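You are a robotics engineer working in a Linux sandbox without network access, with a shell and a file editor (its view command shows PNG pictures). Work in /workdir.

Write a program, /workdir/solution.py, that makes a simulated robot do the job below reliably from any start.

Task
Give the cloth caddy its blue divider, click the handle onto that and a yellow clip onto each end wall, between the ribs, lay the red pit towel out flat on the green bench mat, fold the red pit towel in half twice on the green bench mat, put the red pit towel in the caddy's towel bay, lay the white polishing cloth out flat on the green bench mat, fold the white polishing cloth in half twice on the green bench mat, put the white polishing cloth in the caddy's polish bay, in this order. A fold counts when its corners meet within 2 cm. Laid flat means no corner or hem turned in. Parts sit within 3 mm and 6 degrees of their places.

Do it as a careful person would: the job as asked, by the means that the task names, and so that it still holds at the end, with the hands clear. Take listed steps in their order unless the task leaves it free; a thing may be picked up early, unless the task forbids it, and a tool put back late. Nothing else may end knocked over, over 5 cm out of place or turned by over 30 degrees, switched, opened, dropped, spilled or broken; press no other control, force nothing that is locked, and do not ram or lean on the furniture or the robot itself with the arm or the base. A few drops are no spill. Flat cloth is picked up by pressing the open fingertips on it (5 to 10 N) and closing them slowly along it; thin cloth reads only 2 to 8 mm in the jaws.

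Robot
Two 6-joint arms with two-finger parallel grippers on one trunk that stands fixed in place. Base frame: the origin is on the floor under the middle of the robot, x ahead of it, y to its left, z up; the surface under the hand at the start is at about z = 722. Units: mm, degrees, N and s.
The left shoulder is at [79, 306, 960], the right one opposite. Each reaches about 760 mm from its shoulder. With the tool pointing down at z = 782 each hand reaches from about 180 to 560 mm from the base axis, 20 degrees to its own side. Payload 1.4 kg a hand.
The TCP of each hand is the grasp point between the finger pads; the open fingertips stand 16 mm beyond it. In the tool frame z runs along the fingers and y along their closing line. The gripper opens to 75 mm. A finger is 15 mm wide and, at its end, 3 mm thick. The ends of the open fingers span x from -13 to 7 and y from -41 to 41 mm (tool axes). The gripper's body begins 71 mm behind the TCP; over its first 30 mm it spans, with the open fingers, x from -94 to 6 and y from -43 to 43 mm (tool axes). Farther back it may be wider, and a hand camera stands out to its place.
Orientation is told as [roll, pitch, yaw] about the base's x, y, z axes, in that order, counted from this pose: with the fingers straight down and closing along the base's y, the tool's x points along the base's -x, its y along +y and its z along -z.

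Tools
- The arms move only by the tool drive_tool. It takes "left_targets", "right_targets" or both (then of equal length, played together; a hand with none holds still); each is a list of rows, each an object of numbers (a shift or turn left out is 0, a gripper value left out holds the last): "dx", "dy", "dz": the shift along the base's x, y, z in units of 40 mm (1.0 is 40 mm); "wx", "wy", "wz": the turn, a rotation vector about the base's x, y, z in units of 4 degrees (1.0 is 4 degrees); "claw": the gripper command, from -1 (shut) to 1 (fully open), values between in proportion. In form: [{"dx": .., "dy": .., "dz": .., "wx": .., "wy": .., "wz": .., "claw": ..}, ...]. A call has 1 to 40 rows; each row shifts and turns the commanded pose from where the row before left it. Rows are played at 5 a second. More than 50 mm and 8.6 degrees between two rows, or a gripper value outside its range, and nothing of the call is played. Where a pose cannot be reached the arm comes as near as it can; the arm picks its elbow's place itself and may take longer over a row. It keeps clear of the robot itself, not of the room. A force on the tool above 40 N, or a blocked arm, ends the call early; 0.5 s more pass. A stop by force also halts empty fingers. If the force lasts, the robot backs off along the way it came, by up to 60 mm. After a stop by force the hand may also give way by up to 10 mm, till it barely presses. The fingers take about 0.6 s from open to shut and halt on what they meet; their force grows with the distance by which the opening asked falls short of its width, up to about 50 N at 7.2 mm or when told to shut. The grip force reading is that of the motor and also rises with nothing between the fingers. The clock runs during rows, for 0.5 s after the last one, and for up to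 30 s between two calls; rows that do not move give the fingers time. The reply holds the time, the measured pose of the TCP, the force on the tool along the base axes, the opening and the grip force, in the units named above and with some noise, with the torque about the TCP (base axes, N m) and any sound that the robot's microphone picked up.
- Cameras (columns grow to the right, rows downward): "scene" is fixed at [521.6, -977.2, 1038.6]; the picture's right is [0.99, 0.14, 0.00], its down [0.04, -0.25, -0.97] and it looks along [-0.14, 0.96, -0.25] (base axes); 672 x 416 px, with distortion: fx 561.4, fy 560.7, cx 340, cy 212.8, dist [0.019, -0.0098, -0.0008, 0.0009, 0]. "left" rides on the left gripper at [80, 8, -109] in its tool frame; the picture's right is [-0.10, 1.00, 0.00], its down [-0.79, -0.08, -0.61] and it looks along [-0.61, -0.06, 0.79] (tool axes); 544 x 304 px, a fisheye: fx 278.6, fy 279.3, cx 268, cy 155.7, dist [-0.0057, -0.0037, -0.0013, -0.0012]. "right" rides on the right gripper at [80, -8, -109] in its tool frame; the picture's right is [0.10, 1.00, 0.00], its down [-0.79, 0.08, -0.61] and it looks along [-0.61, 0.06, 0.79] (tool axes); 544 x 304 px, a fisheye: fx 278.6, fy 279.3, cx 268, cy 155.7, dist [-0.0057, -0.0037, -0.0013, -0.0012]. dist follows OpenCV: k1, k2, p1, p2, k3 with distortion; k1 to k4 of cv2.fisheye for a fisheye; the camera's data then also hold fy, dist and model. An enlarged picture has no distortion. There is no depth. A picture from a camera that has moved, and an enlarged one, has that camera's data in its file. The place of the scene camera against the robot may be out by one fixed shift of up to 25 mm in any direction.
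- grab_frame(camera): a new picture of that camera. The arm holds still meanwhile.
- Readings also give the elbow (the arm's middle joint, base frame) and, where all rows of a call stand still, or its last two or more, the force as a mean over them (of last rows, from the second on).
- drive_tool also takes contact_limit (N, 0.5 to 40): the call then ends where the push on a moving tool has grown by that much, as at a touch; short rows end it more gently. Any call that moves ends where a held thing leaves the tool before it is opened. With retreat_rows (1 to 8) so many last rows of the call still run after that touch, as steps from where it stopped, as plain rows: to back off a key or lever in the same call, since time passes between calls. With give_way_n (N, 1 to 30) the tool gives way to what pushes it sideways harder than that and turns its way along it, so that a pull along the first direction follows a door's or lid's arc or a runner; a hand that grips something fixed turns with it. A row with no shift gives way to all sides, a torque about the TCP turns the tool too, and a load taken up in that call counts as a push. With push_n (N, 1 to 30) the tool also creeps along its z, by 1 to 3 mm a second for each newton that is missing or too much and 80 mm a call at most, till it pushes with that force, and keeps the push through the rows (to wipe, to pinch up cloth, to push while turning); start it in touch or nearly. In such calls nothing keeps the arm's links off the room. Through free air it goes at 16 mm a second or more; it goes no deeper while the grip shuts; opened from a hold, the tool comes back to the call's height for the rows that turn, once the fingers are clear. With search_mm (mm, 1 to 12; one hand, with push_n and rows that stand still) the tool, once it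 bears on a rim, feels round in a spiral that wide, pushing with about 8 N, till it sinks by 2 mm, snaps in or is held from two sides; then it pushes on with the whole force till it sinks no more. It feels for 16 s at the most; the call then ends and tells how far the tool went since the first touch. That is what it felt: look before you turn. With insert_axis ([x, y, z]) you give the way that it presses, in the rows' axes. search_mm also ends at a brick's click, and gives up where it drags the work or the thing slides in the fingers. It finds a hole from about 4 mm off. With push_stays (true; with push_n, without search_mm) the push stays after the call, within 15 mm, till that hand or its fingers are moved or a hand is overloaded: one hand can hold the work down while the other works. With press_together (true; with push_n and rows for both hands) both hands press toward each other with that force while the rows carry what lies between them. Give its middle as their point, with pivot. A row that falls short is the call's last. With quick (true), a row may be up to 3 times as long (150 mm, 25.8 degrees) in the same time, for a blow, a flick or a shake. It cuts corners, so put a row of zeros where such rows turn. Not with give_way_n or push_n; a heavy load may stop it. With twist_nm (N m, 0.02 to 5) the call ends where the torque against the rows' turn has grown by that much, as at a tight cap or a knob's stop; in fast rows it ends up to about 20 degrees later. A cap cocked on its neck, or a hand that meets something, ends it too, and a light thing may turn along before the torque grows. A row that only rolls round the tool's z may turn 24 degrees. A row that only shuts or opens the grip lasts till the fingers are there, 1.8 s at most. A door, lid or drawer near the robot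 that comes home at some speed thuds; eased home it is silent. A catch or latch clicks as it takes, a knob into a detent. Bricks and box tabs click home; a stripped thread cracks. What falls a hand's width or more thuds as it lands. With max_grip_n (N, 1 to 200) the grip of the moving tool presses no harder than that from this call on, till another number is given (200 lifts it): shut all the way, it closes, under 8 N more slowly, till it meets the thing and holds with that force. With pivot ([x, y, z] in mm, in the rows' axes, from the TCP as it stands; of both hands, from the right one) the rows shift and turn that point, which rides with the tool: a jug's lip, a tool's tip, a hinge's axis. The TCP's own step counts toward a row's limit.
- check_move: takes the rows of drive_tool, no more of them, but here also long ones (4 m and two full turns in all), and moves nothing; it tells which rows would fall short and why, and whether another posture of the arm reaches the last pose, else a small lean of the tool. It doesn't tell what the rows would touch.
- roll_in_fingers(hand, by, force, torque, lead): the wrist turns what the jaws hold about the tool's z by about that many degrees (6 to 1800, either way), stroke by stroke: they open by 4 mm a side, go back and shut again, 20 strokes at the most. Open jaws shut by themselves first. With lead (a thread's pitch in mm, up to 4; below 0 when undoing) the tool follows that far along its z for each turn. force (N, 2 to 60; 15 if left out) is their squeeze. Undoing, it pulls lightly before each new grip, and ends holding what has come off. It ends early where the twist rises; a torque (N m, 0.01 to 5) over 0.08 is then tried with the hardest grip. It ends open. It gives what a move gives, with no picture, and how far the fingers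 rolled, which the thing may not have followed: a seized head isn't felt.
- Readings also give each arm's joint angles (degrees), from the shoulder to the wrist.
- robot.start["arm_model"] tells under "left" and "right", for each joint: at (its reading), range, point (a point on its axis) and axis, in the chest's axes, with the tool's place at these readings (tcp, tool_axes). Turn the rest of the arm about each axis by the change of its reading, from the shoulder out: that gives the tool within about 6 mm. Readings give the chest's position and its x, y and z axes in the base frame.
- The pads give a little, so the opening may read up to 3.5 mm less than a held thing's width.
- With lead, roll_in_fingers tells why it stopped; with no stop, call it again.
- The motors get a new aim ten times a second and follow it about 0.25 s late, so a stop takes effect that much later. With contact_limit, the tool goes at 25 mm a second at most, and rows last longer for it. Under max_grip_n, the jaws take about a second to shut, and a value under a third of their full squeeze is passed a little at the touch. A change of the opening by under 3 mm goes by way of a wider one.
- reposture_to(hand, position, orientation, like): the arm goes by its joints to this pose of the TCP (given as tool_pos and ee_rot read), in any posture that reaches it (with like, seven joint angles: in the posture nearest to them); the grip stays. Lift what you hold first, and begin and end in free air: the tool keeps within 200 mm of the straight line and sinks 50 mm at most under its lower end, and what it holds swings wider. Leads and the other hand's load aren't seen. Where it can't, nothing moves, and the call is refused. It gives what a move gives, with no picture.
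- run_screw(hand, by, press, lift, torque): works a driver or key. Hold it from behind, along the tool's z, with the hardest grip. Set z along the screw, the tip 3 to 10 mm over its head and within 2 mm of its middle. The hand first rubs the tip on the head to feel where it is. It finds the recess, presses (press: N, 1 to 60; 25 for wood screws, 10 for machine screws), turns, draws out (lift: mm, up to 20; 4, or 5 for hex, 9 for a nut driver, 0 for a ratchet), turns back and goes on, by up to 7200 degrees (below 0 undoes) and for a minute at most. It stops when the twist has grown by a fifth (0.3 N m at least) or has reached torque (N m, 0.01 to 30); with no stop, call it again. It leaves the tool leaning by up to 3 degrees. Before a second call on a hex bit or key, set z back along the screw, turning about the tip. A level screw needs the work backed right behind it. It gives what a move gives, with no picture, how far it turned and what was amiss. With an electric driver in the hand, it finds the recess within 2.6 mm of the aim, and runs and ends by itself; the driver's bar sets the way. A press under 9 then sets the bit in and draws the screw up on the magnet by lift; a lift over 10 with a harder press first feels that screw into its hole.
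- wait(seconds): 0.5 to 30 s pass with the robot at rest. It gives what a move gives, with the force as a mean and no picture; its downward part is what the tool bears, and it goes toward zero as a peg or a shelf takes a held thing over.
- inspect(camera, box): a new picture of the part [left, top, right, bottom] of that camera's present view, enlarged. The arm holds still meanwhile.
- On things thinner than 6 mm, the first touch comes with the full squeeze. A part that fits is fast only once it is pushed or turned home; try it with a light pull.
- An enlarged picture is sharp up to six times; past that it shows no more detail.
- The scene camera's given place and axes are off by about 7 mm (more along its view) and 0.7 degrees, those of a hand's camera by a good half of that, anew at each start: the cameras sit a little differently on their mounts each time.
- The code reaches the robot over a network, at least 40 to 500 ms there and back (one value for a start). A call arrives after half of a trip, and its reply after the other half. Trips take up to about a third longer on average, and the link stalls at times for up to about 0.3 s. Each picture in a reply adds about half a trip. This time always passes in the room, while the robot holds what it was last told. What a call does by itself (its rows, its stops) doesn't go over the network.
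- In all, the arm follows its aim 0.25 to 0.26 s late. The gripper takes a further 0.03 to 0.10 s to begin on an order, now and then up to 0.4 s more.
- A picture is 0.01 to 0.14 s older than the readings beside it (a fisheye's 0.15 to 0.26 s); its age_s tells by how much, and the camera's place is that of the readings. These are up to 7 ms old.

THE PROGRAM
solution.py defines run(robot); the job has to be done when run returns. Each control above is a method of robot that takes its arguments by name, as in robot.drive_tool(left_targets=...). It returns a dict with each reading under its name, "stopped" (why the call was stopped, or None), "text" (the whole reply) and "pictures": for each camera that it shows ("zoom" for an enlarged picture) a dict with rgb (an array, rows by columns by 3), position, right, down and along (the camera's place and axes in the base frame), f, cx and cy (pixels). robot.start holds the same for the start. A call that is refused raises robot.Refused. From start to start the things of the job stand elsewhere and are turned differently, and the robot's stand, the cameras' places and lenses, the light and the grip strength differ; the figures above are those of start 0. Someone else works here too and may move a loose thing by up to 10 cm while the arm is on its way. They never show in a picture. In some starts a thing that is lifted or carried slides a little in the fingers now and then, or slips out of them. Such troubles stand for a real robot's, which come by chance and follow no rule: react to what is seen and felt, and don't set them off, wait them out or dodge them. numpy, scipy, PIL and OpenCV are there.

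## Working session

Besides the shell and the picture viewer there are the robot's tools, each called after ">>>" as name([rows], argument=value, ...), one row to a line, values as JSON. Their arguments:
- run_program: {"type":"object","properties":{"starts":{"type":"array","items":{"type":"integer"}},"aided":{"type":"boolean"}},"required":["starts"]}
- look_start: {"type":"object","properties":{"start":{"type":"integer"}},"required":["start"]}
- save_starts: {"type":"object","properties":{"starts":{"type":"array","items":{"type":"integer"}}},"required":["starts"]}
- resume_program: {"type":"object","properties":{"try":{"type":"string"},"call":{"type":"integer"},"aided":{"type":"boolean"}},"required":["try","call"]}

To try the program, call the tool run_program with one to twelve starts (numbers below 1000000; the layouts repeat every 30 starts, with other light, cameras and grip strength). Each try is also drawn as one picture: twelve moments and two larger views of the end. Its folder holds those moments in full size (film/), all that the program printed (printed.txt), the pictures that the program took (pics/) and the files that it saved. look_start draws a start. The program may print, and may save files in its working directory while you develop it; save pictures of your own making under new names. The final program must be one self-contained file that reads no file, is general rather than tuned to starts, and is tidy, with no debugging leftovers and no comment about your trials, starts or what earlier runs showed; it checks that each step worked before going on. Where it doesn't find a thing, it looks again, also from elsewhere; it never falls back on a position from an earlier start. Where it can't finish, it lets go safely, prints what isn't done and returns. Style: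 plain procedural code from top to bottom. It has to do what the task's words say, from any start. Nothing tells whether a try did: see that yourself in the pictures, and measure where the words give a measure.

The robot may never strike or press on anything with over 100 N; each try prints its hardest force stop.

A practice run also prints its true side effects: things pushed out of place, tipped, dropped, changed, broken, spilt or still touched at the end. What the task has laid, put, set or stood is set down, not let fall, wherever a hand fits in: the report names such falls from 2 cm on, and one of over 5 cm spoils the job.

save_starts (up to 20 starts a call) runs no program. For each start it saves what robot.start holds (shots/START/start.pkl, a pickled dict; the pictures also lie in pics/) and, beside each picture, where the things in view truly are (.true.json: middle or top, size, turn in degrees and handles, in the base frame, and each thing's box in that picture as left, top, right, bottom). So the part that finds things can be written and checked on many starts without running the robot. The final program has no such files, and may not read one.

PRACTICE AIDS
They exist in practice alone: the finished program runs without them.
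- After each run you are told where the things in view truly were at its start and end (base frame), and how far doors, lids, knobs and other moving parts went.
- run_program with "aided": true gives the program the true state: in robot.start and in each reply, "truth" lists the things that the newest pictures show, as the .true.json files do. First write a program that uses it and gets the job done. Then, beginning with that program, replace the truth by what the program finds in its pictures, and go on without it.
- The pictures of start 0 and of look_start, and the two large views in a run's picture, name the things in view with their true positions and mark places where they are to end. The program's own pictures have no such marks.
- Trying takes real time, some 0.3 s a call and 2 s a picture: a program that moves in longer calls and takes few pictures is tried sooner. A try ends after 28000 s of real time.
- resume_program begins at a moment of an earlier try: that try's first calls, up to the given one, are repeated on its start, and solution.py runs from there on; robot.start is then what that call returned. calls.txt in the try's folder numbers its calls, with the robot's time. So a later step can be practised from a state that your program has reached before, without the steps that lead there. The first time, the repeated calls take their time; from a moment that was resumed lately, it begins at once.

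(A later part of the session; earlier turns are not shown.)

>>> run_program(starts=[2,3,25,18,6,4,24,5,51,10,17,29], aided=true)

```text
start 2: the program ran to its end; ended at 188 s after 90 calls; force stops 0; side effects: none; picture: runs/009_start2/film.png
truly, at the start (base frame, mm): blue divider middle [625.0, -100.0, 757.0], turned -90.0 degrees; carrying handle middle [360.0, 104.0, 736.0], turned -96.0 degrees; yellow label clip middle [412.0, 131.0, 735.0], turned -90.0 degrees; yellow label clip middle [412.0, 55.0, 735.0], turned -90.0 degrees; red pit towel middle [631.0, -401.0, 735.0], its own corners [[546.0, -362.0, 725.0], [527.0, -452.0, 729.0], [731.0, -437.0, 725.0], [710.0, -268.0, 727.0]], 54% lying open; green bench mat top [435.0, -175.0, 724.0], turned -90.0 degrees; caddy's towel bay top [549.0, 93.0, 726.0], turned -90.0 degrees; white polishing cloth middle [337.0, -419.0, 741.0], its own corners [[248.0, -371.0, 738.0], [260.0, -432.0, 737.0], [400.0, -450.0, 723.0], [383.0, -341.0, 723.0]], 24% lying open; caddy's polish bay top [371.0, 93.0, 726.0], turned -90.0 degrees; green club t-shirt middle [417.0, 357.0, 748.0], its own corners (two of the hem, then the upper outer ends) [[524.0, 305.0, 724.0], [429.0, 400.0, 724.0], [426.0, 369.0, 728.0], [461.0, 268.0, 723.0]], the middle of its top edge [351.0, 372.0, 726.0], 22% lying open; folded blue t-shirt middle [688.0, 364.0, 753.0], turned -89.0 degrees; folded blue t-shirt middle [685.0, 368.0, 732.0], turned -91.0 degrees; cloth caddy middle [460.0, 93.0, 744.0], turned -90.0 degrees
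truly, at the end (base frame, mm): blue divider middle [625.0, -100.0, 757.0], turned -90.0 degrees; carrying handle middle [360.0, 104.0, 736.0], turned -96.0 degrees; yellow label clip middle [412.0, 131.0, 735.0], turned -90.0 degrees; yellow label clip middle [412.0, 55.0, 735.0], turned -90.0 degrees; red pit towel middle [418.0, -162.0, 730.0], its own corners [[511.0, -31.0, 727.0], [551.0, -283.0, 727.0], [296.0, -286.0, 729.0], [316.0, -38.0, 727.0]], 88% lying open; green bench mat top [435.0, -175.0, 724.0], turned -90.0 degrees; caddy's towel bay top [549.0, 93.0, 726.0], turned -90.0 degrees; white polishing cloth middle [337.0, -419.0, 741.0], its own corners [[248.0, -371.0, 738.0], [260.0, -432.0, 737.0], [400.0, -450.0, 723.0], [383.0, -341.0, 723.0]], 24% lying open; caddy's polish bay top [371.0, 93.0, 726.0], turned -90.0 degrees; cloth caddy middle [460.0, 93.0, 744.0], turned -90.0 degrees

start 3: the program ran to its end; ended at 282 s after 131 calls; force stops 0; side effects: caddy is still touched; picture: runs/009_start3/film.png
truly, at the start (base frame, mm): blue divider middle [575.0, -150.0, 757.0], turned -90.0 degrees; carrying handle middle [285.0, 43.0, 736.0], turned -90.0 degrees; yellow label clip middle [362.0, 81.0, 735.0], turned -90.0 degrees; yellow label clip middle [377.0, -8.0, 735.0], turned -49.0 degrees; red pit towel middle [543.0, -477.0, 737.0], its own corners [[452.0, -440.0, 725.0], [441.0, -527.0, 730.0], [644.0, -511.0, 725.0], [623.0, -349.0, 727.0]], 52% lying open; green bench mat top [385.0, -225.0, 724.0], turned -90.0 degrees; caddy's towel bay top [499.0, 43.0, 726.0], turned -90.0 degrees; white polishing cloth middle [321.0, -480.0, 740.0], its own corners [[242.0, -424.0, 723.0], [245.0,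 -488.0, 739.0], [408.0, -521.0, 723.0], [393.0, -417.0, 741.0]], 27% lying open; caddy's polish bay top [321.0, 43.0, 726.0], turned -90.0 degrees; cloth caddy middle [410.0, 43.0, 744.0], turned -90.0 degrees; green club t-shirt middle [367.0, 307.0, 748.0], its own corners (two of the hem, then the upper outer ends) [[474.0, 255.0, 724.0], [379.0, 350.0, 724.0], [376.0, 319.0, 728.0], [411.0, 218.0, 723.0]], the middle of its top edge [301.0, 322.0, 726.0], 22% lying open
truly, at the end (base frame, mm): blue divider middle [575.0, -150.0, 757.0], turned -90.0 degrees; carrying handle middle [285.0, 47.0, 736.0], turned -91.0 degrees; yellow label clip middle [362.0, 84.0, 735.0], turned -91.0 degrees; yellow label clip middle [376.0, -5.0, 735.0], turned -49.0 degrees; red pit towel middle [329.0, -157.0, 737.0], its own corners [[262.0, -87.0, 730.0], [348.0, -248.0, 727.0], [298.0, -68.0, 737.0], [277.0, -82.0, 740.0]], 32% lying open; green bench mat top [385.0, -225.0, 724.0], turned -90.0 degrees; caddy's towel bay top [499.0, 45.0, 726.0], turned -91.0 degrees; white polishing cloth middle [321.0, -480.0, 740.0], its own corners [[242.0, -424.0, 723.0], [245.0, -488.0, 739.0], [408.0, -521.0, 723.0], [393.0, -417.0, 741.0]], 27% lying open; caddy's polish bay top [321.0, 47.0, 726.0], turned -91.0 degrees; cloth caddy middle [410.0, 46.0, 744.0], turned -91.0 degrees; green club t-shirt middle [367.0, 307.0, 748.0], its own corners (two of the hem, then the upper outer ends) [[474.0, 255.0, 724.0], [379.0, 350.0, 724.0], [376.0, 319.0, 728.0], [411.0, 218.0, 723.0]], the middle of its top edge [301.0, 322.0, 726.0], 22% lying open; folded blue t-shirt middle [638.0, 314.0, 753.0], turned -89.0 degrees; folded blue t-shirt middle [635.0, 318.0, 732.0], turned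 -91.0 degrees

start 25: the program ran to its end; ended at 174 s after 78 calls; force stops 0; side effects: none; picture: runs/009_start25/film.png
truly, at the start (base frame, mm): blue divider middle [625.0, -200.0, 757.0], turned -90.0 degrees; carrying handle middle [346.0, -19.0, 736.0], turned -2.0 degrees; yellow label clip middle [412.0, 31.0, 735.0], turned -90.0 degrees; yellow label clip middle [412.0, -45.0, 735.0], turned -90.0 degrees; red pit towel middle [622.0, -510.0, 738.0], its own corners [[530.0, -505.0, 725.0], [543.0, -595.0, 731.0], [728.0, -509.0, 726.0], [676.0, -386.0, 726.0]], 47% lying open; green bench mat top [435.0, -275.0, 724.0], turned -90.0 degrees; caddy's towel bay top [549.0, -7.0, 726.0], turned -90.0 degrees; white polishing cloth middle [358.0, -521.0, 739.0], its own corners [[279.0, -474.0, 723.0], [274.0, -537.0, 733.0], [444.0, -552.0, 723.0], [451.0, -475.0, 735.0]], 25% lying open; caddy's polish bay top [371.0, -7.0, 726.0], turned -90.0 degrees; green club t-shirt middle [418.0, 256.0, 748.0], its own corners (two of the hem, then the upper outer ends) [[524.0, 205.0, 724.0], [429.0, 300.0, 724.0], [426.0, 269.0, 728.0], [461.0, 167.0, 723.0]], the middle of its top edge [352.0, 272.0, 726.0], 22% lying open; folded blue t-shirt middle [688.0, 264.0, 753.0], turned -89.0 degrees; folded blue t-shirt middle [685.0, 267.0, 732.0], turned -91.0 degrees; cloth caddy middle [460.0, -7.0, 744.0], turned -90.0 degrees
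truly, at the end (base frame, mm): blue divider middle [625.0, -200.0, 757.0], turned -90.0 degrees; carrying handle middle [346.0, -19.0, 736.0], turned -2.0 degrees; yellow label clip middle [412.0, 31.0, 735.0], turned -90.0 degrees; yellow label clip middle [412.0, -45.0, 735.0], turned -90.0 degrees; red pit towel middle [475.0, -302.0, 735.0], its own corners [[334.0, -381.0, 730.0], [559.0, -333.0, 747.0], [591.0, -190.0, 731.0], [346.0, -260.0, 727.0]], 57% lying open; green bench mat top [435.0, -275.0, 724.0], turned -90.0 degrees; caddy's towel bay top [549.0, -7.0, 726.0], turned -90.0 degrees; white polishing cloth middle [358.0, -521.0, 739.0], its own corners [[279.0, -474.0, 723.0], [274.0, -537.0, 733.0], [444.0, -552.0, 723.0], [451.0, -475.0, 735.0]], 25% lying open; caddy's polish bay top [371.0, -7.0, 726.0], turned -90.0 degrees; green club t-shirt middle [418.0, 256.0, 748.0], its own corners (two of the hem, then the upper outer ends) [[524.0, 205.0, 724.0], [429.0, 300.0, 724.0], [426.0, 269.0, 728.0], [461.0, 167.0, 723.0]], the middle of its top edge [352.0, 272.0, 726.0], 22% lying open; cloth caddy middle [460.0, -7.0, 744.0], turned -90.0 degrees; folded blue t-shirt middle [688.0, 264.0, 753.0], turned -89.0 degrees; folded blue t-shirt middle [685.0, 267.0, 732.0], turned -91.0 degrees

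start 18: the program ran to its end; ended at 194 s after 99 calls; force stops 1, the hardest at 152 N; side effects: pit towel on the floor; pressed on the robot itself with the arm or base; picture: runs/009_start18/film.png
truly, at the start (base frame, mm): blue divider middle [575.0, -100.0, 757.0], turned -90.0 degrees; carrying handle middle [285.0, 93.0, 736.0], turned -90.0 degrees; yellow label clip middle [362.0, 131.0, 735.0], turned -90.0 degrees; yellow label clip middle [362.0, 55.0, 735.0], turned -90.0 degrees; red pit towel middle [618.0, -464.0, 739.0], its own corners [[551.0, -411.0, 725.0], [516.0, -502.0, 727.0], [718.0, -496.0, 726.0], [689.0, -332.0, 726.0]], 48% lying open; green bench mat top [385.0, -175.0, 724.0], turned -90.0 degrees; caddy's towel bay top [499.0, 93.0, 726.0], turned -90.0 degrees; white polishing cloth middle [303.0, -451.0, 738.0], its own corners [[233.0, -398.0, 726.0], [237.0, -466.0, 744.0], [375.0, -479.0, 723.0], [357.0, -363.0, 723.0]], 25% lying open; caddy's polish bay top [321.0, 93.0, 726.0], turned -90.0 degrees; green club t-shirt middle [367.0, 357.0, 748.0], its own corners (two of the hem, then the upper outer ends) [[474.0, 305.0, 724.0], [379.0, 400.0, 724.0], [376.0, 369.0, 728.0], [411.0, 268.0, 723.0]], the middle of its top edge [301.0, 372.0, 726.0], 22% lying open; cloth caddy middle [410.0, 93.0, 744.0], turned -90.0 degrees; folded blue t-shirt middle [638.0, 364.0, 753.0], turned -89.0 degrees; folded blue t-shirt middle [635.0, 368.0, 732.0], turned -91.0 degrees
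truly, at the end (base frame, mm): blue divider middle [575.0, -100.0, 757.0], turned -90.0 degrees; carrying handle middle [285.0, 93.0, 736.0], turned -90.0 degrees; yellow label clip middle [362.0, 131.0, 735.0], turned -90.0 degrees; yellow label clip middle [362.0, 55.0, 735.0], turned -90.0 degrees; red pit towel middle [166.0, -84.0, 56.0], its own corners [[71.0, -216.0, 51.0], [256.0, -61.0, 47.0], [204.0, 65.0, 49.0], [250.0, -156.0, 3.0]], 44% lying open; green bench mat top [385.0, -175.0, 724.0], turned -90.0 degrees; caddy's towel bay top [499.0, 93.0, 726.0], turned -90.0 degrees; white polishing cloth middle [303.0, -451.0, 738.0], its own corners [[233.0, -398.0, 726.0], [237.0, -466.0, 744.0], [375.0, -479.0, 723.0], [357.0, -363.0, 723.0]], 25% lying open; caddy's polish bay top [321.0, 93.0, 726.0], turned -90.0 degrees; cloth caddy middle [410.0, 93.0, 744.0], turned -90.0 degrees; green club t-shirt middle [367.0, 357.0, 748.0], its own corners (two of the hem, then the upper outer ends) [[474.0, 305.0, 724.0], [379.0, 400.0, 724.0], [376.0, 369.0, 728.0], [411.0, 268.0, 723.0]], the middle of its top edge [301.0, 372.0, 726.0], 22% lying open; folded blue t-shirt middle [638.0, 364.0, 753.0], turned -89.0 degrees; folded blue t-shirt middle [635.0, 368.0, 732.0], turned -91.0 degrees

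start 6: the program ran to its end; ended at 319 s after 128 calls; force stops 0; side effects: none; picture: runs/009_start6/film.png
truly, at the start (base frame, mm): blue divider middle [625.0, -150.0, 757.0], turned -90.0 degrees; carrying handle middle [352.0, 33.0, 736.0], turned -176.0 degrees; yellow label clip middle [412.0, 81.0, 735.0], turned -90.0 degrees; yellow label clip middle [412.0, 5.0, 735.0], turned -90.0 degrees; red pit towel middle [655.0, -497.0, 740.0], its own corners [[598.0, -468.0, 726.0], [591.0, -585.0, 728.0], [740.0, -446.0, 725.0], [619.0, -374.0, 726.0]], 38% lying open; green bench mat top [435.0, -225.0, 724.0], turned -90.0 degrees; caddy's towel bay top [549.0, 43.0, 726.0], turned -90.0 degrees; white polishing cloth middle [399.0, -492.0, 739.0], its own corners [[295.0, -451.0, 733.0], [331.0, -494.0, 743.0], [452.0, -508.0, 724.0], [461.0, -413.0, 736.0]], 24% lying open; caddy's polish bay top [371.0, 43.0, 726.0], turned -90.0 degrees; green club t-shirt middle [417.0, 307.0, 748.0], its own corners (two of the hem, then the upper outer ends) [[524.0, 255.0, 724.0], [429.0, 350.0, 724.0], [426.0, 319.0, 728.0], [461.0, 218.0, 723.0]], the middle of its top edge [351.0, 322.0, 726.0], 22% lying open; folded blue t-shirt middle [688.0, 314.0, 753.0], turned -89.0 degrees; folded blue t-shirt middle [685.0, 318.0, 732.0], turned -91.0 degrees; cloth caddy middle [460.0, 43.0, 744.0], turned -90.0 degrees
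truly, at the end (base frame, mm): blue divider middle [625.0, -150.0, 757.0], turned -90.0 degrees; carrying handle middle [352.0, 32.0, 736.0], turned -176.0 degrees; yellow label clip middle [412.0, 80.0, 735.0], turned -90.0 degrees; yellow label clip middle [412.0, 4.0, 735.0], turned -90.0 degrees; red pit towel middle [655.0, -497.0, 740.0], its own corners [[598.0, -468.0, 726.0], [591.0, -585.0, 728.0], [740.0, -446.0, 725.0], [619.0, -374.0, 726.0]], 38% lying open; green bench mat top [435.0, -225.0, 724.0], turned -90.0 degrees; caddy's towel bay top [549.0, 42.0, 726.0], turned -90.0 degrees; white polishing cloth middle [420.0, 40.0, 751.0], its own corners [[485.0, 73.0, 727.0], [370.0, 90.0, 727.0], [456.0, 76.0, 729.0], [471.0, 66.0, 730.0]], 20% lying open; caddy's polish bay top [371.0, 42.0, 726.0], turned -90.0 degrees; cloth caddy middle [460.0, 42.0, 744.0], turned -90.0 degrees; green club t-shirt middle [417.0, 307.0, 748.0], its own corners (two of the hem, then the upper outer ends) [[524.0, 255.0, 724.0], [429.0, 350.0, 724.0], [426.0, 319.0, 728.0], [461.0, 218.0, 723.0]], the middle of its top edge [351.0, 322.0, 726.0], 22% lying open

start 4: the program ran to its end; ended at 255 s after 95 calls; force stops 1, the hardest at 40 N; side effects: none; picture: runs/009_start4/film.png
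truly, at the start (base frame, mm): blue divider middle [575.0, -150.0, 757.0], turned -90.0 degrees; carrying handle middle [285.0, 43.0, 736.0], turned -90.0 degrees; yellow label clip middle [362.0, 81.0, 735.0], turned -90.0 degrees; yellow label clip middle [362.0, 5.0, 735.0], turned -90.0 degrees; red pit towel middle [609.0, -449.0, 737.0], its own corners [[523.0, -430.0, 725.0], [525.0, -525.0, 730.0], [716.0, -459.0, 725.0], [651.0, -302.0, 726.0]], 51% lying open; green bench mat top [385.0, -225.0, 724.0], turned -90.0 degrees; caddy's towel bay top [499.0, 43.0, 726.0], turned -90.0 degrees; white polishing cloth middle [357.0, -480.0, 738.0], its own corners [[277.0, -415.0, 735.0], [270.0, -481.0, 735.0], [425.0, -526.0, 723.0], [423.0, -400.0, 723.0]], 29% lying open; caddy's polish bay top [321.0, 43.0, 726.0], turned -90.0 degrees; cloth caddy middle [410.0, 43.0, 744.0], turned -90.0 degrees; green club t-shirt middle [368.0, 306.0, 748.0], its own corners (two of the hem, then the upper outer ends) [[474.0, 255.0, 724.0], [379.0, 350.0, 724.0], [376.0, 319.0, 728.0], [411.0, 217.0, 723.0]], the middle of its top edge [302.0, 322.0, 726.0], 22% lying open
truly, at the end (base frame, mm): blue divider middle [575.0, -150.0, 757.0], turned -90.0 degrees; carrying handle middle [285.0, 43.0, 736.0], turned -90.0 degrees; yellow label clip middle [362.0, 81.0, 735.0], turned -90.0 degrees; yellow label clip middle [362.0, 5.0, 735.0], turned -90.0 degrees; red pit towel middle [609.0, -449.0, 737.0], its own corners [[523.0, -430.0, 725.0], [525.0, -525.0, 730.0], [716.0, -459.0, 725.0], [651.0, -302.0, 726.0]], 51% lying open; green bench mat top [385.0, -225.0, 724.0], turned -90.0 degrees; caddy's towel bay top [499.0, 43.0, 726.0], turned -90.0 degrees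; white polishing cloth middle [369.0, -222.0, 730.0], its own corners [[258.0, -102.0, 725.0], [509.0, -128.0, 728.0], [437.0, -251.0, 725.0], [271.0, -330.0, 738.0]], 70% lying open; caddy's polish bay top [321.0, 43.0, 726.0], turned -90.0 degrees; cloth caddy middle [410.0, 43.0, 744.0], turned -90.0 degrees; green club t-shirt middle [368.0, 306.0, 748.0], its own corners (two of the hem, then the upper outer ends) [[474.0, 255.0, 724.0], [379.0, 350.0, 724.0], [376.0, 319.0, 728.0], [411.0, 217.0, 723.0]], the middle of its top edge [302.0, 322.0, 726.0], 22% lying open; folded blue t-shirt middle [638.0, 314.0, 753.0], turned -89.0 degrees; folded blue t-shirt middle [635.0, 317.0, 732.0], turned -91.0 degrees

start 24: the program ran to its end; ended at 308 s after 130 calls; force stops 0; side effects: none; picture: runs/009_start24/film.png
truly, at the start (base frame, mm): blue divider middle [675.0, -100.0, 757.0], turned -90.0 degrees; carrying handle middle [385.0, 93.0, 736.0], turned -90.0 degrees; yellow label clip middle [462.0, 131.0, 735.0], turned -90.0 degrees; yellow label clip middle [467.0, 35.0, 735.0], turned -94.0 degrees; red pit towel middle [667.0, -427.0, 736.0], its own corners [[593.0, -379.0, 725.0], [561.0, -463.0, 725.0], [775.0, -454.0, 725.0], [749.0, -298.0, 727.0]], 51% lying open; green bench mat top [485.0, -175.0, 724.0], turned -90.0 degrees; caddy's towel bay top [599.0, 93.0, 726.0], turned -90.0 degrees; white polishing cloth middle [436.0, -417.0, 739.0], its own corners [[342.0, -370.0, 736.0], [352.0, -425.0, 737.0], [510.0, -450.0, 723.0], [478.0, -325.0, 726.0]], 27% lying open; caddy's polish bay top [421.0, 93.0, 726.0], turned -90.0 degrees; green club t-shirt middle [468.0, 356.0, 748.0], its own corners (two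 of the hem, then the upper outer ends) [[574.0, 305.0, 724.0], [479.0, 400.0, 724.0], [476.0, 369.0, 728.0], [511.0, 267.0, 723.0]], the middle of its top edge [402.0, 372.0, 726.0], 22% lying open; folded blue t-shirt middle [738.0, 364.0, 753.0], turned -89.0 degrees; folded blue t-shirt middle [735.0, 367.0, 732.0], turned -91.0 degrees; cloth caddy middle [510.0, 93.0, 744.0], turned -90.0 degrees
truly, at the end (base frame, mm): blue divider middle [675.0, -100.0, 757.0], turned -90.0 degrees; carrying handle middle [385.0, 93.0, 736.0], turned -90.0 degrees; yellow label clip middle [461.0, 131.0, 735.0], turned -90.0 degrees; yellow label clip middle [467.0, 35.0, 735.0], turned -94.0 degrees; red pit towel middle [667.0, -427.0, 736.0], its own corners [[593.0, -379.0, 725.0], [561.0, -463.0, 725.0], [775.0, -454.0, 725.0], [749.0, -298.0, 727.0]], 51% lying open; green bench mat top [485.0, -175.0, 724.0], turned -90.0 degrees; caddy's towel bay top [599.0, 93.0, 726.0], turned -90.0 degrees; white polishing cloth middle [408.0, 111.0, 749.0], its own corners [[335.0, 70.0, 739.0], [333.0, 178.0, 768.0], [436.0, 158.0, 727.0], [512.0, 71.0, 727.0]], 36% lying open; caddy's polish bay top [421.0, 93.0, 726.0], turned -90.0 degrees; cloth caddy middle [510.0, 93.0, 744.0], turned -90.0 degrees; green club t-shirt middle [468.0, 356.0, 748.0], its own corners (two of the hem, then the upper outer ends) [[574.0, 305.0, 724.0], [479.0, 400.0, 724.0], [476.0, 369.0, 728.0], [511.0, 267.0, 723.0]], the middle of its top edge [402.0, 372.0, 726.0], 22% lying open; folded blue t-shirt middle [738.0, 364.0, 753.0], turned -89.0 degrees

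start 5: the program ran to its end; ended at 219 s after 96 calls; force stops 0; side effects: none; picture: runs/009_start5/film.png
truly, at the start (base frame, mm): blue divider middle [625.0, -100.0, 757.0], turned -90.0 degrees; carrying handle middle [335.0, 93.0, 736.0], turned -90.0 degrees; yellow label clip middle [412.0, 131.0, 735.0], turned -90.0 degrees; yellow label clip middle [397.0, 69.0, 735.0], turned 35.0 degrees; red pit towel middle [590.0, -450.0, 739.0], its own corners [[515.0, -415.0, 725.0], [500.0, -510.0, 728.0], [693.0, -465.0, 726.0], [636.0, -305.0, 727.0]], 47% lying open; green bench mat top [435.0, -175.0, 724.0], turned -90.0 degrees; caddy's towel bay top [549.0, 93.0, 726.0], turned -90.0 degrees; white polishing cloth middle [351.0, -456.0, 739.0], its own corners [[260.0, -411.0, 732.0], [270.0, -473.0, 735.0], [424.0, -486.0, 723.0], [400.0, -369.0, 723.0]], 27% lying open; caddy's polish bay top [371.0, 93.0, 726.0], turned -90.0 degrees; green club t-shirt middle [417.0, 357.0, 748.0], its own corners (two of the hem, then the upper outer ends) [[524.0, 305.0, 724.0], [429.0, 400.0, 724.0], [426.0, 369.0, 728.0], [461.0, 268.0, 723.0]], the middle of its top edge [351.0, 372.0, 726.0], 22% lying open; folded blue t-shirt middle [688.0, 364.0, 753.0], turned -89.0 degrees; folded blue t-shirt middle [685.0, 368.0, 732.0], turned -91.0 degrees; cloth caddy middle [460.0, 93.0, 744.0], turned -90.0 degrees
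truly, at the end (base frame, mm): blue divider middle [627.0, -100.0, 757.0], turned -90.0 degrees; carrying handle middle [335.0, 93.0, 736.0], turned -90.0 degrees; yellow label clip middle [412.0, 131.0, 735.0], turned -90.0 degrees; yellow label clip middle [397.0, 69.0, 735.0], turned 35.0 degrees; red pit towel middle [590.0, -450.0, 739.0], its own corners [[515.0, -415.0, 725.0], [500.0, -510.0, 728.0], [693.0, -465.0, 726.0], [636.0, -305.0, 727.0]], 47% lying open; green bench mat top [435.0, -175.0, 724.0], turned -90.0 degrees; caddy's towel bay top [549.0, 93.0, 726.0], turned -90.0 degrees; white polishing cloth middle [475.0, -175.0, 728.0], its own corners [[503.0, -297.0, 727.0], [375.0, -290.0, 725.0], [362.0, -55.0, 737.0], [506.0, -44.0, 728.0]], 76% lying open; caddy's polish bay top [371.0, 93.0, 726.0], turned -90.0 degrees; cloth caddy middle [460.0, 93.0, 744.0], turned -90.0 degrees; green club t-shirt middle [417.0, 357.0, 748.0], its own corners (two of the hem, then the upper outer ends) [[524.0, 305.0, 724.0], [429.0, 400.0, 724.0], [426.0, 369.0, 728.0], [461.0, 268.0, 723.0]], the middle of its top edge [351.0, 372.0, 726.0], 22% lying open

start 51: the program ran to its end; ended at 186 s after 120 calls; force stops 0; side effects: none; picture: runs/009_start51/film.png
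truly, at the start (base frame, mm): blue divider middle [575.0, -150.0, 757.0], turned -90.0 degrees; carrying handle middle [306.0, 29.0, 736.0], turned -142.0 degrees; yellow label clip middle [362.0, 81.0, 735.0], turned -90.0 degrees; yellow label clip middle [378.0, -27.0, 735.0], turned -38.0 degrees; red pit towel middle [580.0, -442.0, 737.0], its own corners [[505.0, -425.0, 725.0], [506.0, -526.0, 730.0], [704.0, -513.0, 727.0], [608.0, -287.0, 727.0]], 53% lying open; green bench mat top [385.0, -225.0, 724.0], turned -90.0 degrees; caddy's towel bay top [499.0, 43.0, 726.0], turned -90.0 degrees; white polishing cloth middle [342.0, -482.0, 739.0], its own corners [[251.0, -441.0, 734.0], [265.0, -498.0, 739.0], [415.0, -512.0, 723.0], [393.0, -391.0, 724.0]], 25% lying open; caddy's polish bay top [321.0, 43.0, 726.0], turned -90.0 degrees; green club t-shirt middle [368.0, 306.0, 748.0], its own corners (two of the hem, then the upper outer ends) [[474.0, 255.0, 724.0], [379.0, 350.0, 724.0], [376.0, 319.0, 728.0], [411.0, 217.0, 723.0]], the middle of its top edge [302.0, 322.0, 726.0], 22% lying open; folded blue t-shirt middle [638.0, 314.0, 753.0], turned -89.0 degrees; folded blue t-shirt middle [635.0, 317.0, 732.0], turned -91.0 degrees; cloth caddy middle [410.0, 43.0, 744.0], turned -90.0 degrees
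truly, at the end (base frame, mm): blue divider middle [410.0, 42.0, 757.0], turned -90.0 degrees; carrying handle middle [306.0, 28.0, 736.0], turned -142.0 degrees; yellow label clip middle [362.0, 81.0, 735.0], turned -90.0 degrees; yellow label clip middle [378.0, -27.0, 735.0], turned -38.0 degrees; red pit towel middle [580.0, -442.0, 737.0], its own corners [[505.0, -425.0, 725.0], [506.0, -526.0, 730.0], [704.0, -513.0, 727.0], [608.0, -287.0, 727.0]], 53% lying open; green bench mat top [385.0, -225.0, 724.0], turned -90.0 degrees; caddy's towel bay top [499.0, 43.0, 726.0], turned -90.0 degrees; white polishing cloth middle [342.0, -482.0, 739.0], its own corners [[251.0, -441.0, 734.0], [265.0, -498.0, 739.0], [415.0, -512.0, 723.0], [393.0, -391.0, 724.0]], 25% lying open; caddy's polish bay top [321.0, 43.0, 726.0], turned -90.0 degrees; cloth caddy middle [410.0, 43.0, 744.0], turned -90.0 degrees; green club t-shirt middle [368.0, 306.0, 748.0], its own corners (two of the hem, then the upper outer ends) [[474.0, 255.0, 724.0], [379.0, 350.0, 724.0], [376.0, 319.0, 728.0], [411.0, 217.0, 723.0]], the middle of its top edge [302.0, 322.0, 726.0], 22% lying open; folded blue t-shirt middle [638.0, 314.0, 753.0], turned -89.0 degrees; folded blue t-shirt middle [635.0, 317.0, 732.0], turned -91.0 degrees

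start 10: the program ran to its end; ended at 327 s after 193 calls; force stops 0; side effects: none; picture: runs/009_start10/film.png
truly, at the start (base frame, mm): blue divider middle [625.0, -150.0, 757.0], turned -90.0 degrees; carrying handle middle [335.0, 43.0, 736.0], turned -90.0 degrees; yellow label clip middle [400.0, 38.0, 735.0], turned 175.0 degrees; yellow label clip middle [397.0, -13.0, 735.0], turned 123.0 degrees; red pit towel middle [610.0, -511.0, 739.0], its own corners [[532.0, -491.0, 725.0], [528.0, -587.0, 731.0], [708.0, -521.0, 725.0], [645.0, -365.0, 726.0]], 46% lying open; green bench mat top [435.0, -225.0, 724.0], turned -90.0 degrees; caddy's towel bay top [549.0, 43.0, 726.0], turned -90.0 degrees; white polishing cloth middle [364.0, -480.0, 740.0], its own corners [[276.0, -434.0, 737.0], [281.0, -496.0, 737.0], [442.0, -506.0, 723.0], [418.0, -391.0, 723.0]], 27% lying open; caddy's polish bay top [371.0, 43.0, 726.0], turned -90.0 degrees; green club t-shirt middle [417.0, 307.0, 748.0], its own corners (two of the hem, then the upper outer ends) [[524.0, 255.0, 724.0], [429.0, 350.0, 724.0], [426.0, 319.0, 728.0], [461.0, 218.0, 723.0]], the middle of its top edge [351.0, 322.0, 726.0], 22% lying open; folded blue t-shirt middle [688.0, 314.0, 753.0], turned -89.0 degrees; folded blue t-shirt middle [685.0, 318.0, 732.0], turned -91.0 degrees; cloth caddy middle [460.0, 43.0, 744.0], turned -90.0 degrees
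truly, at the end (base frame, mm): blue divider middle [460.0, 43.0, 757.0], turned -90.0 degrees; carrying handle middle [460.0, 43.0, 788.0], turned -90.0 degrees; yellow label clip middle [282.0, 43.0, 761.0], turned 90.0 degrees; yellow label clip middle [344.0, -103.0, 733.0], turned 2.0 degrees; red pit towel middle [610.0, -511.0, 739.0], its own corners [[532.0, -491.0, 725.0], [528.0, -587.0, 731.0], [708.0, -521.0, 725.0], [645.0, -365.0, 726.0]], 46% lying open; green bench mat top [435.0, -225.0, 724.0], turned -90.0 degrees; caddy's towel bay top [549.0, 43.0, 726.0], turned -90.0 degrees; white polishing cloth middle [364.0, -480.0, 740.0], its own corners [[276.0, -434.0, 737.0], [281.0, -496.0, 737.0], [442.0, -506.0, 723.0], [418.0, -391.0, 723.0]], 27% lying open; caddy's polish bay top [371.0, 43.0, 726.0], turned -90.0 degrees; cloth caddy middle [460.0, 43.0, 744.0], turned -90.0 degrees; green club t-shirt middle [417.0, 307.0, 748.0], its own corners (two of the hem, then the upper outer ends) [[524.0, 255.0, 724.0], [429.0, 350.0, 724.0], [426.0, 319.0, 728.0], [461.0, 218.0, 723.0]], the middle of its top edge [351.0, 322.0, 726.0], 22% lying open

start 17: the program ran to its end; ended at 628 s after 375 calls; force stops 0; side effects: none; picture: runs/009_start17/film.png
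truly, at the start (base frame, mm): blue divider middle [675.0, -100.0, 757.0], turned -90.0 degrees; carrying handle middle [385.0, 93.0, 736.0], turned -90.0 degrees; yellow label clip middle [444.0, 110.0, 735.0], turned 76.0 degrees; yellow label clip middle [444.0, 49.0, 735.0], turned -61.0 degrees; red pit towel middle [667.0, -418.0, 738.0], its own corners [[597.0, -383.0, 725.0], [585.0, -501.0, 727.0], [770.0, -434.0, 725.0], [707.0, -272.0, 727.0]], 47% lying open; green bench mat top [485.0, -175.0, 724.0], turned -90.0 degrees; caddy's towel bay top [599.0, 93.0, 726.0], turned -90.0 degrees; white polishing cloth middle [445.0, -463.0, 740.0], its own corners [[356.0, -418.0, 741.0], [363.0, -482.0, 737.0], [518.0, -490.0, 723.0], [494.0, -371.0, 723.0]], 26% lying open; caddy's polish bay top [421.0, 93.0, 726.0], turned -90.0 degrees; green club t-shirt middle [468.0, 356.0, 748.0], its own corners (two of the hem, then the upper outer ends) [[574.0, 305.0, 724.0], [479.0, 400.0, 724.0], [476.0, 369.0, 728.0], [511.0, 267.0, 723.0]], the middle of its top edge [402.0, 372.0, 726.0], 22% lying open; folded blue t-shirt middle [738.0, 364.0, 753.0], turned -89.0 degrees; folded blue t-shirt middle [735.0, 367.0, 732.0], turned -91.0 degrees; cloth caddy middle [510.0, 93.0, 744.0], turned -90.0 degrees
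truly, at the end (base frame, mm): blue divider middle [510.0, 93.0, 757.0], turned -90.0 degrees; carrying handle middle [510.0, 93.0, 788.0], turned -90.0 degrees; yellow label clip middle [333.0, 93.0, 761.0], turned 90.0 degrees; yellow label clip middle [394.0, -56.0, 733.0], turned -6.0 degrees; red pit towel middle [667.0, -418.0, 738.0], its own corners [[597.0, -383.0, 725.0], [585.0, -501.0, 727.0], [770.0, -434.0, 725.0], [707.0, -272.0, 727.0]], 47% lying open; green bench mat top [485.0, -175.0, 724.0], turned -90.0 degrees; caddy's towel bay top [599.0, 93.0, 726.0], turned -90.0 degrees; white polishing cloth middle [445.0, -463.0, 740.0], its own corners [[356.0, -418.0, 741.0], [363.0, -482.0, 737.0], [518.0, -490.0, 723.0], [494.0, -371.0, 723.0]], 26% lying open; caddy's polish bay top [421.0, 93.0, 726.0], turned -90.0 degrees; cloth caddy middle [510.0, 93.0, 744.0], turned -90.0 degrees; green club t-shirt middle [468.0, 356.0, 748.0], its own corners (two of the hem, then the upper outer ends) [[574.0, 305.0, 724.0], [479.0, 400.0, 724.0], [476.0, 369.0, 728.0], [511.0, 267.0, 723.0]], the middle of its top edge [402.0, 372.0, 726.0], 22% lying open

start 29: the program ran to its end; ended at 386 s after 210 calls; force stops 0; side effects: caddy handle is still touched; picture: runs/009_start29/film.png
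truly, at the start (base frame, mm): blue divider middle [675.0, -150.0, 757.0], turned -90.0 degrees; carrying handle middle [372.0, 44.0, 736.0], turned -93.0 degrees; yellow label clip middle [462.0, 81.0, 735.0], turned -90.0 degrees; yellow label clip middle [462.0, 5.0, 735.0], turned -90.0 degrees; red pit towel middle [635.0, -517.0, 739.0], its own corners [[559.0, -485.0, 725.0], [549.0, -585.0, 730.0], [741.0, -541.0, 725.0], [686.0, -376.0, 727.0]], 46% lying open; green bench mat top [485.0, -225.0, 724.0], turned -90.0 degrees; caddy's towel bay top [599.0, 43.0, 726.0], turned -90.0 degrees; white polishing cloth middle [416.0, -490.0, 740.0], its own corners [[330.0, -437.0, 746.0], [343.0, -491.0, 742.0], [487.0, -530.0, 723.0], [468.0, -404.0, 723.0]], 25% lying open; caddy's polish bay top [421.0, 43.0, 726.0], turned -90.0 degrees; green club t-shirt middle [467.0, 307.0, 748.0], its own corners (two of the hem, then the upper outer ends) [[574.0, 255.0, 724.0], [479.0, 350.0, 724.0], [476.0, 319.0, 728.0], [511.0, 218.0, 723.0]], the middle of its top edge [401.0, 322.0, 726.0], 22% lying open; folded blue t-shirt middle [738.0, 314.0, 753.0], turned -89.0 degrees; folded blue t-shirt middle [735.0, 318.0, 732.0], turned -91.0 degrees; cloth caddy middle [510.0, 43.0, 744.0], turned -90.0 degrees
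truly, at the end (base frame, mm): blue divider middle [510.0, 42.0, 757.0], turned -90.0 degrees; carrying handle middle [515.0, 41.0, 809.0], turned -90.0 degrees; yellow label clip middle [462.0, 81.0, 735.0], turned -90.0 degrees; yellow label clip middle [462.0, 5.0, 735.0], turned -90.0 degrees; red pit towel middle [635.0, -517.0, 739.0], its own corners [[559.0, -485.0, 725.0], [549.0, -585.0, 730.0], [741.0, -541.0, 725.0], [686.0, -376.0, 727.0]], 46% lying open; green bench mat top [485.0, -225.0, 724.0], turned -90.0 degrees; caddy's towel bay top [599.0, 43.0, 726.0], turned -90.0 degrees; white polishing cloth middle [416.0, -490.0, 740.0], its own corners [[330.0, -437.0, 746.0], [343.0, -491.0, 742.0], [487.0, -530.0, 723.0], [468.0, -404.0, 723.0]], 25% lying open; caddy's polish bay top [421.0, 43.0, 726.0], turned -90.0 degrees; cloth caddy middle [510.0, 43.0, 744.0], turned -90.0 degrees; green club t-shirt middle [467.0, 307.0, 748.0], its own corners (two of the hem, then the upper outer ends) [[574.0, 255.0, 724.0], [479.0, 350.0, 724.0], [476.0, 319.0, 728.0], [511.0, 218.0, 723.0]], the middle of its top edge [401.0, 322.0, 726.0], 22% lying open; folded blue t-shirt middle [738.0, 314.0, 753.0], turned -89.0 degrees; folded blue t-shirt middle [735.0, 318.0, 732.0], turned -91.0 degrees
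```

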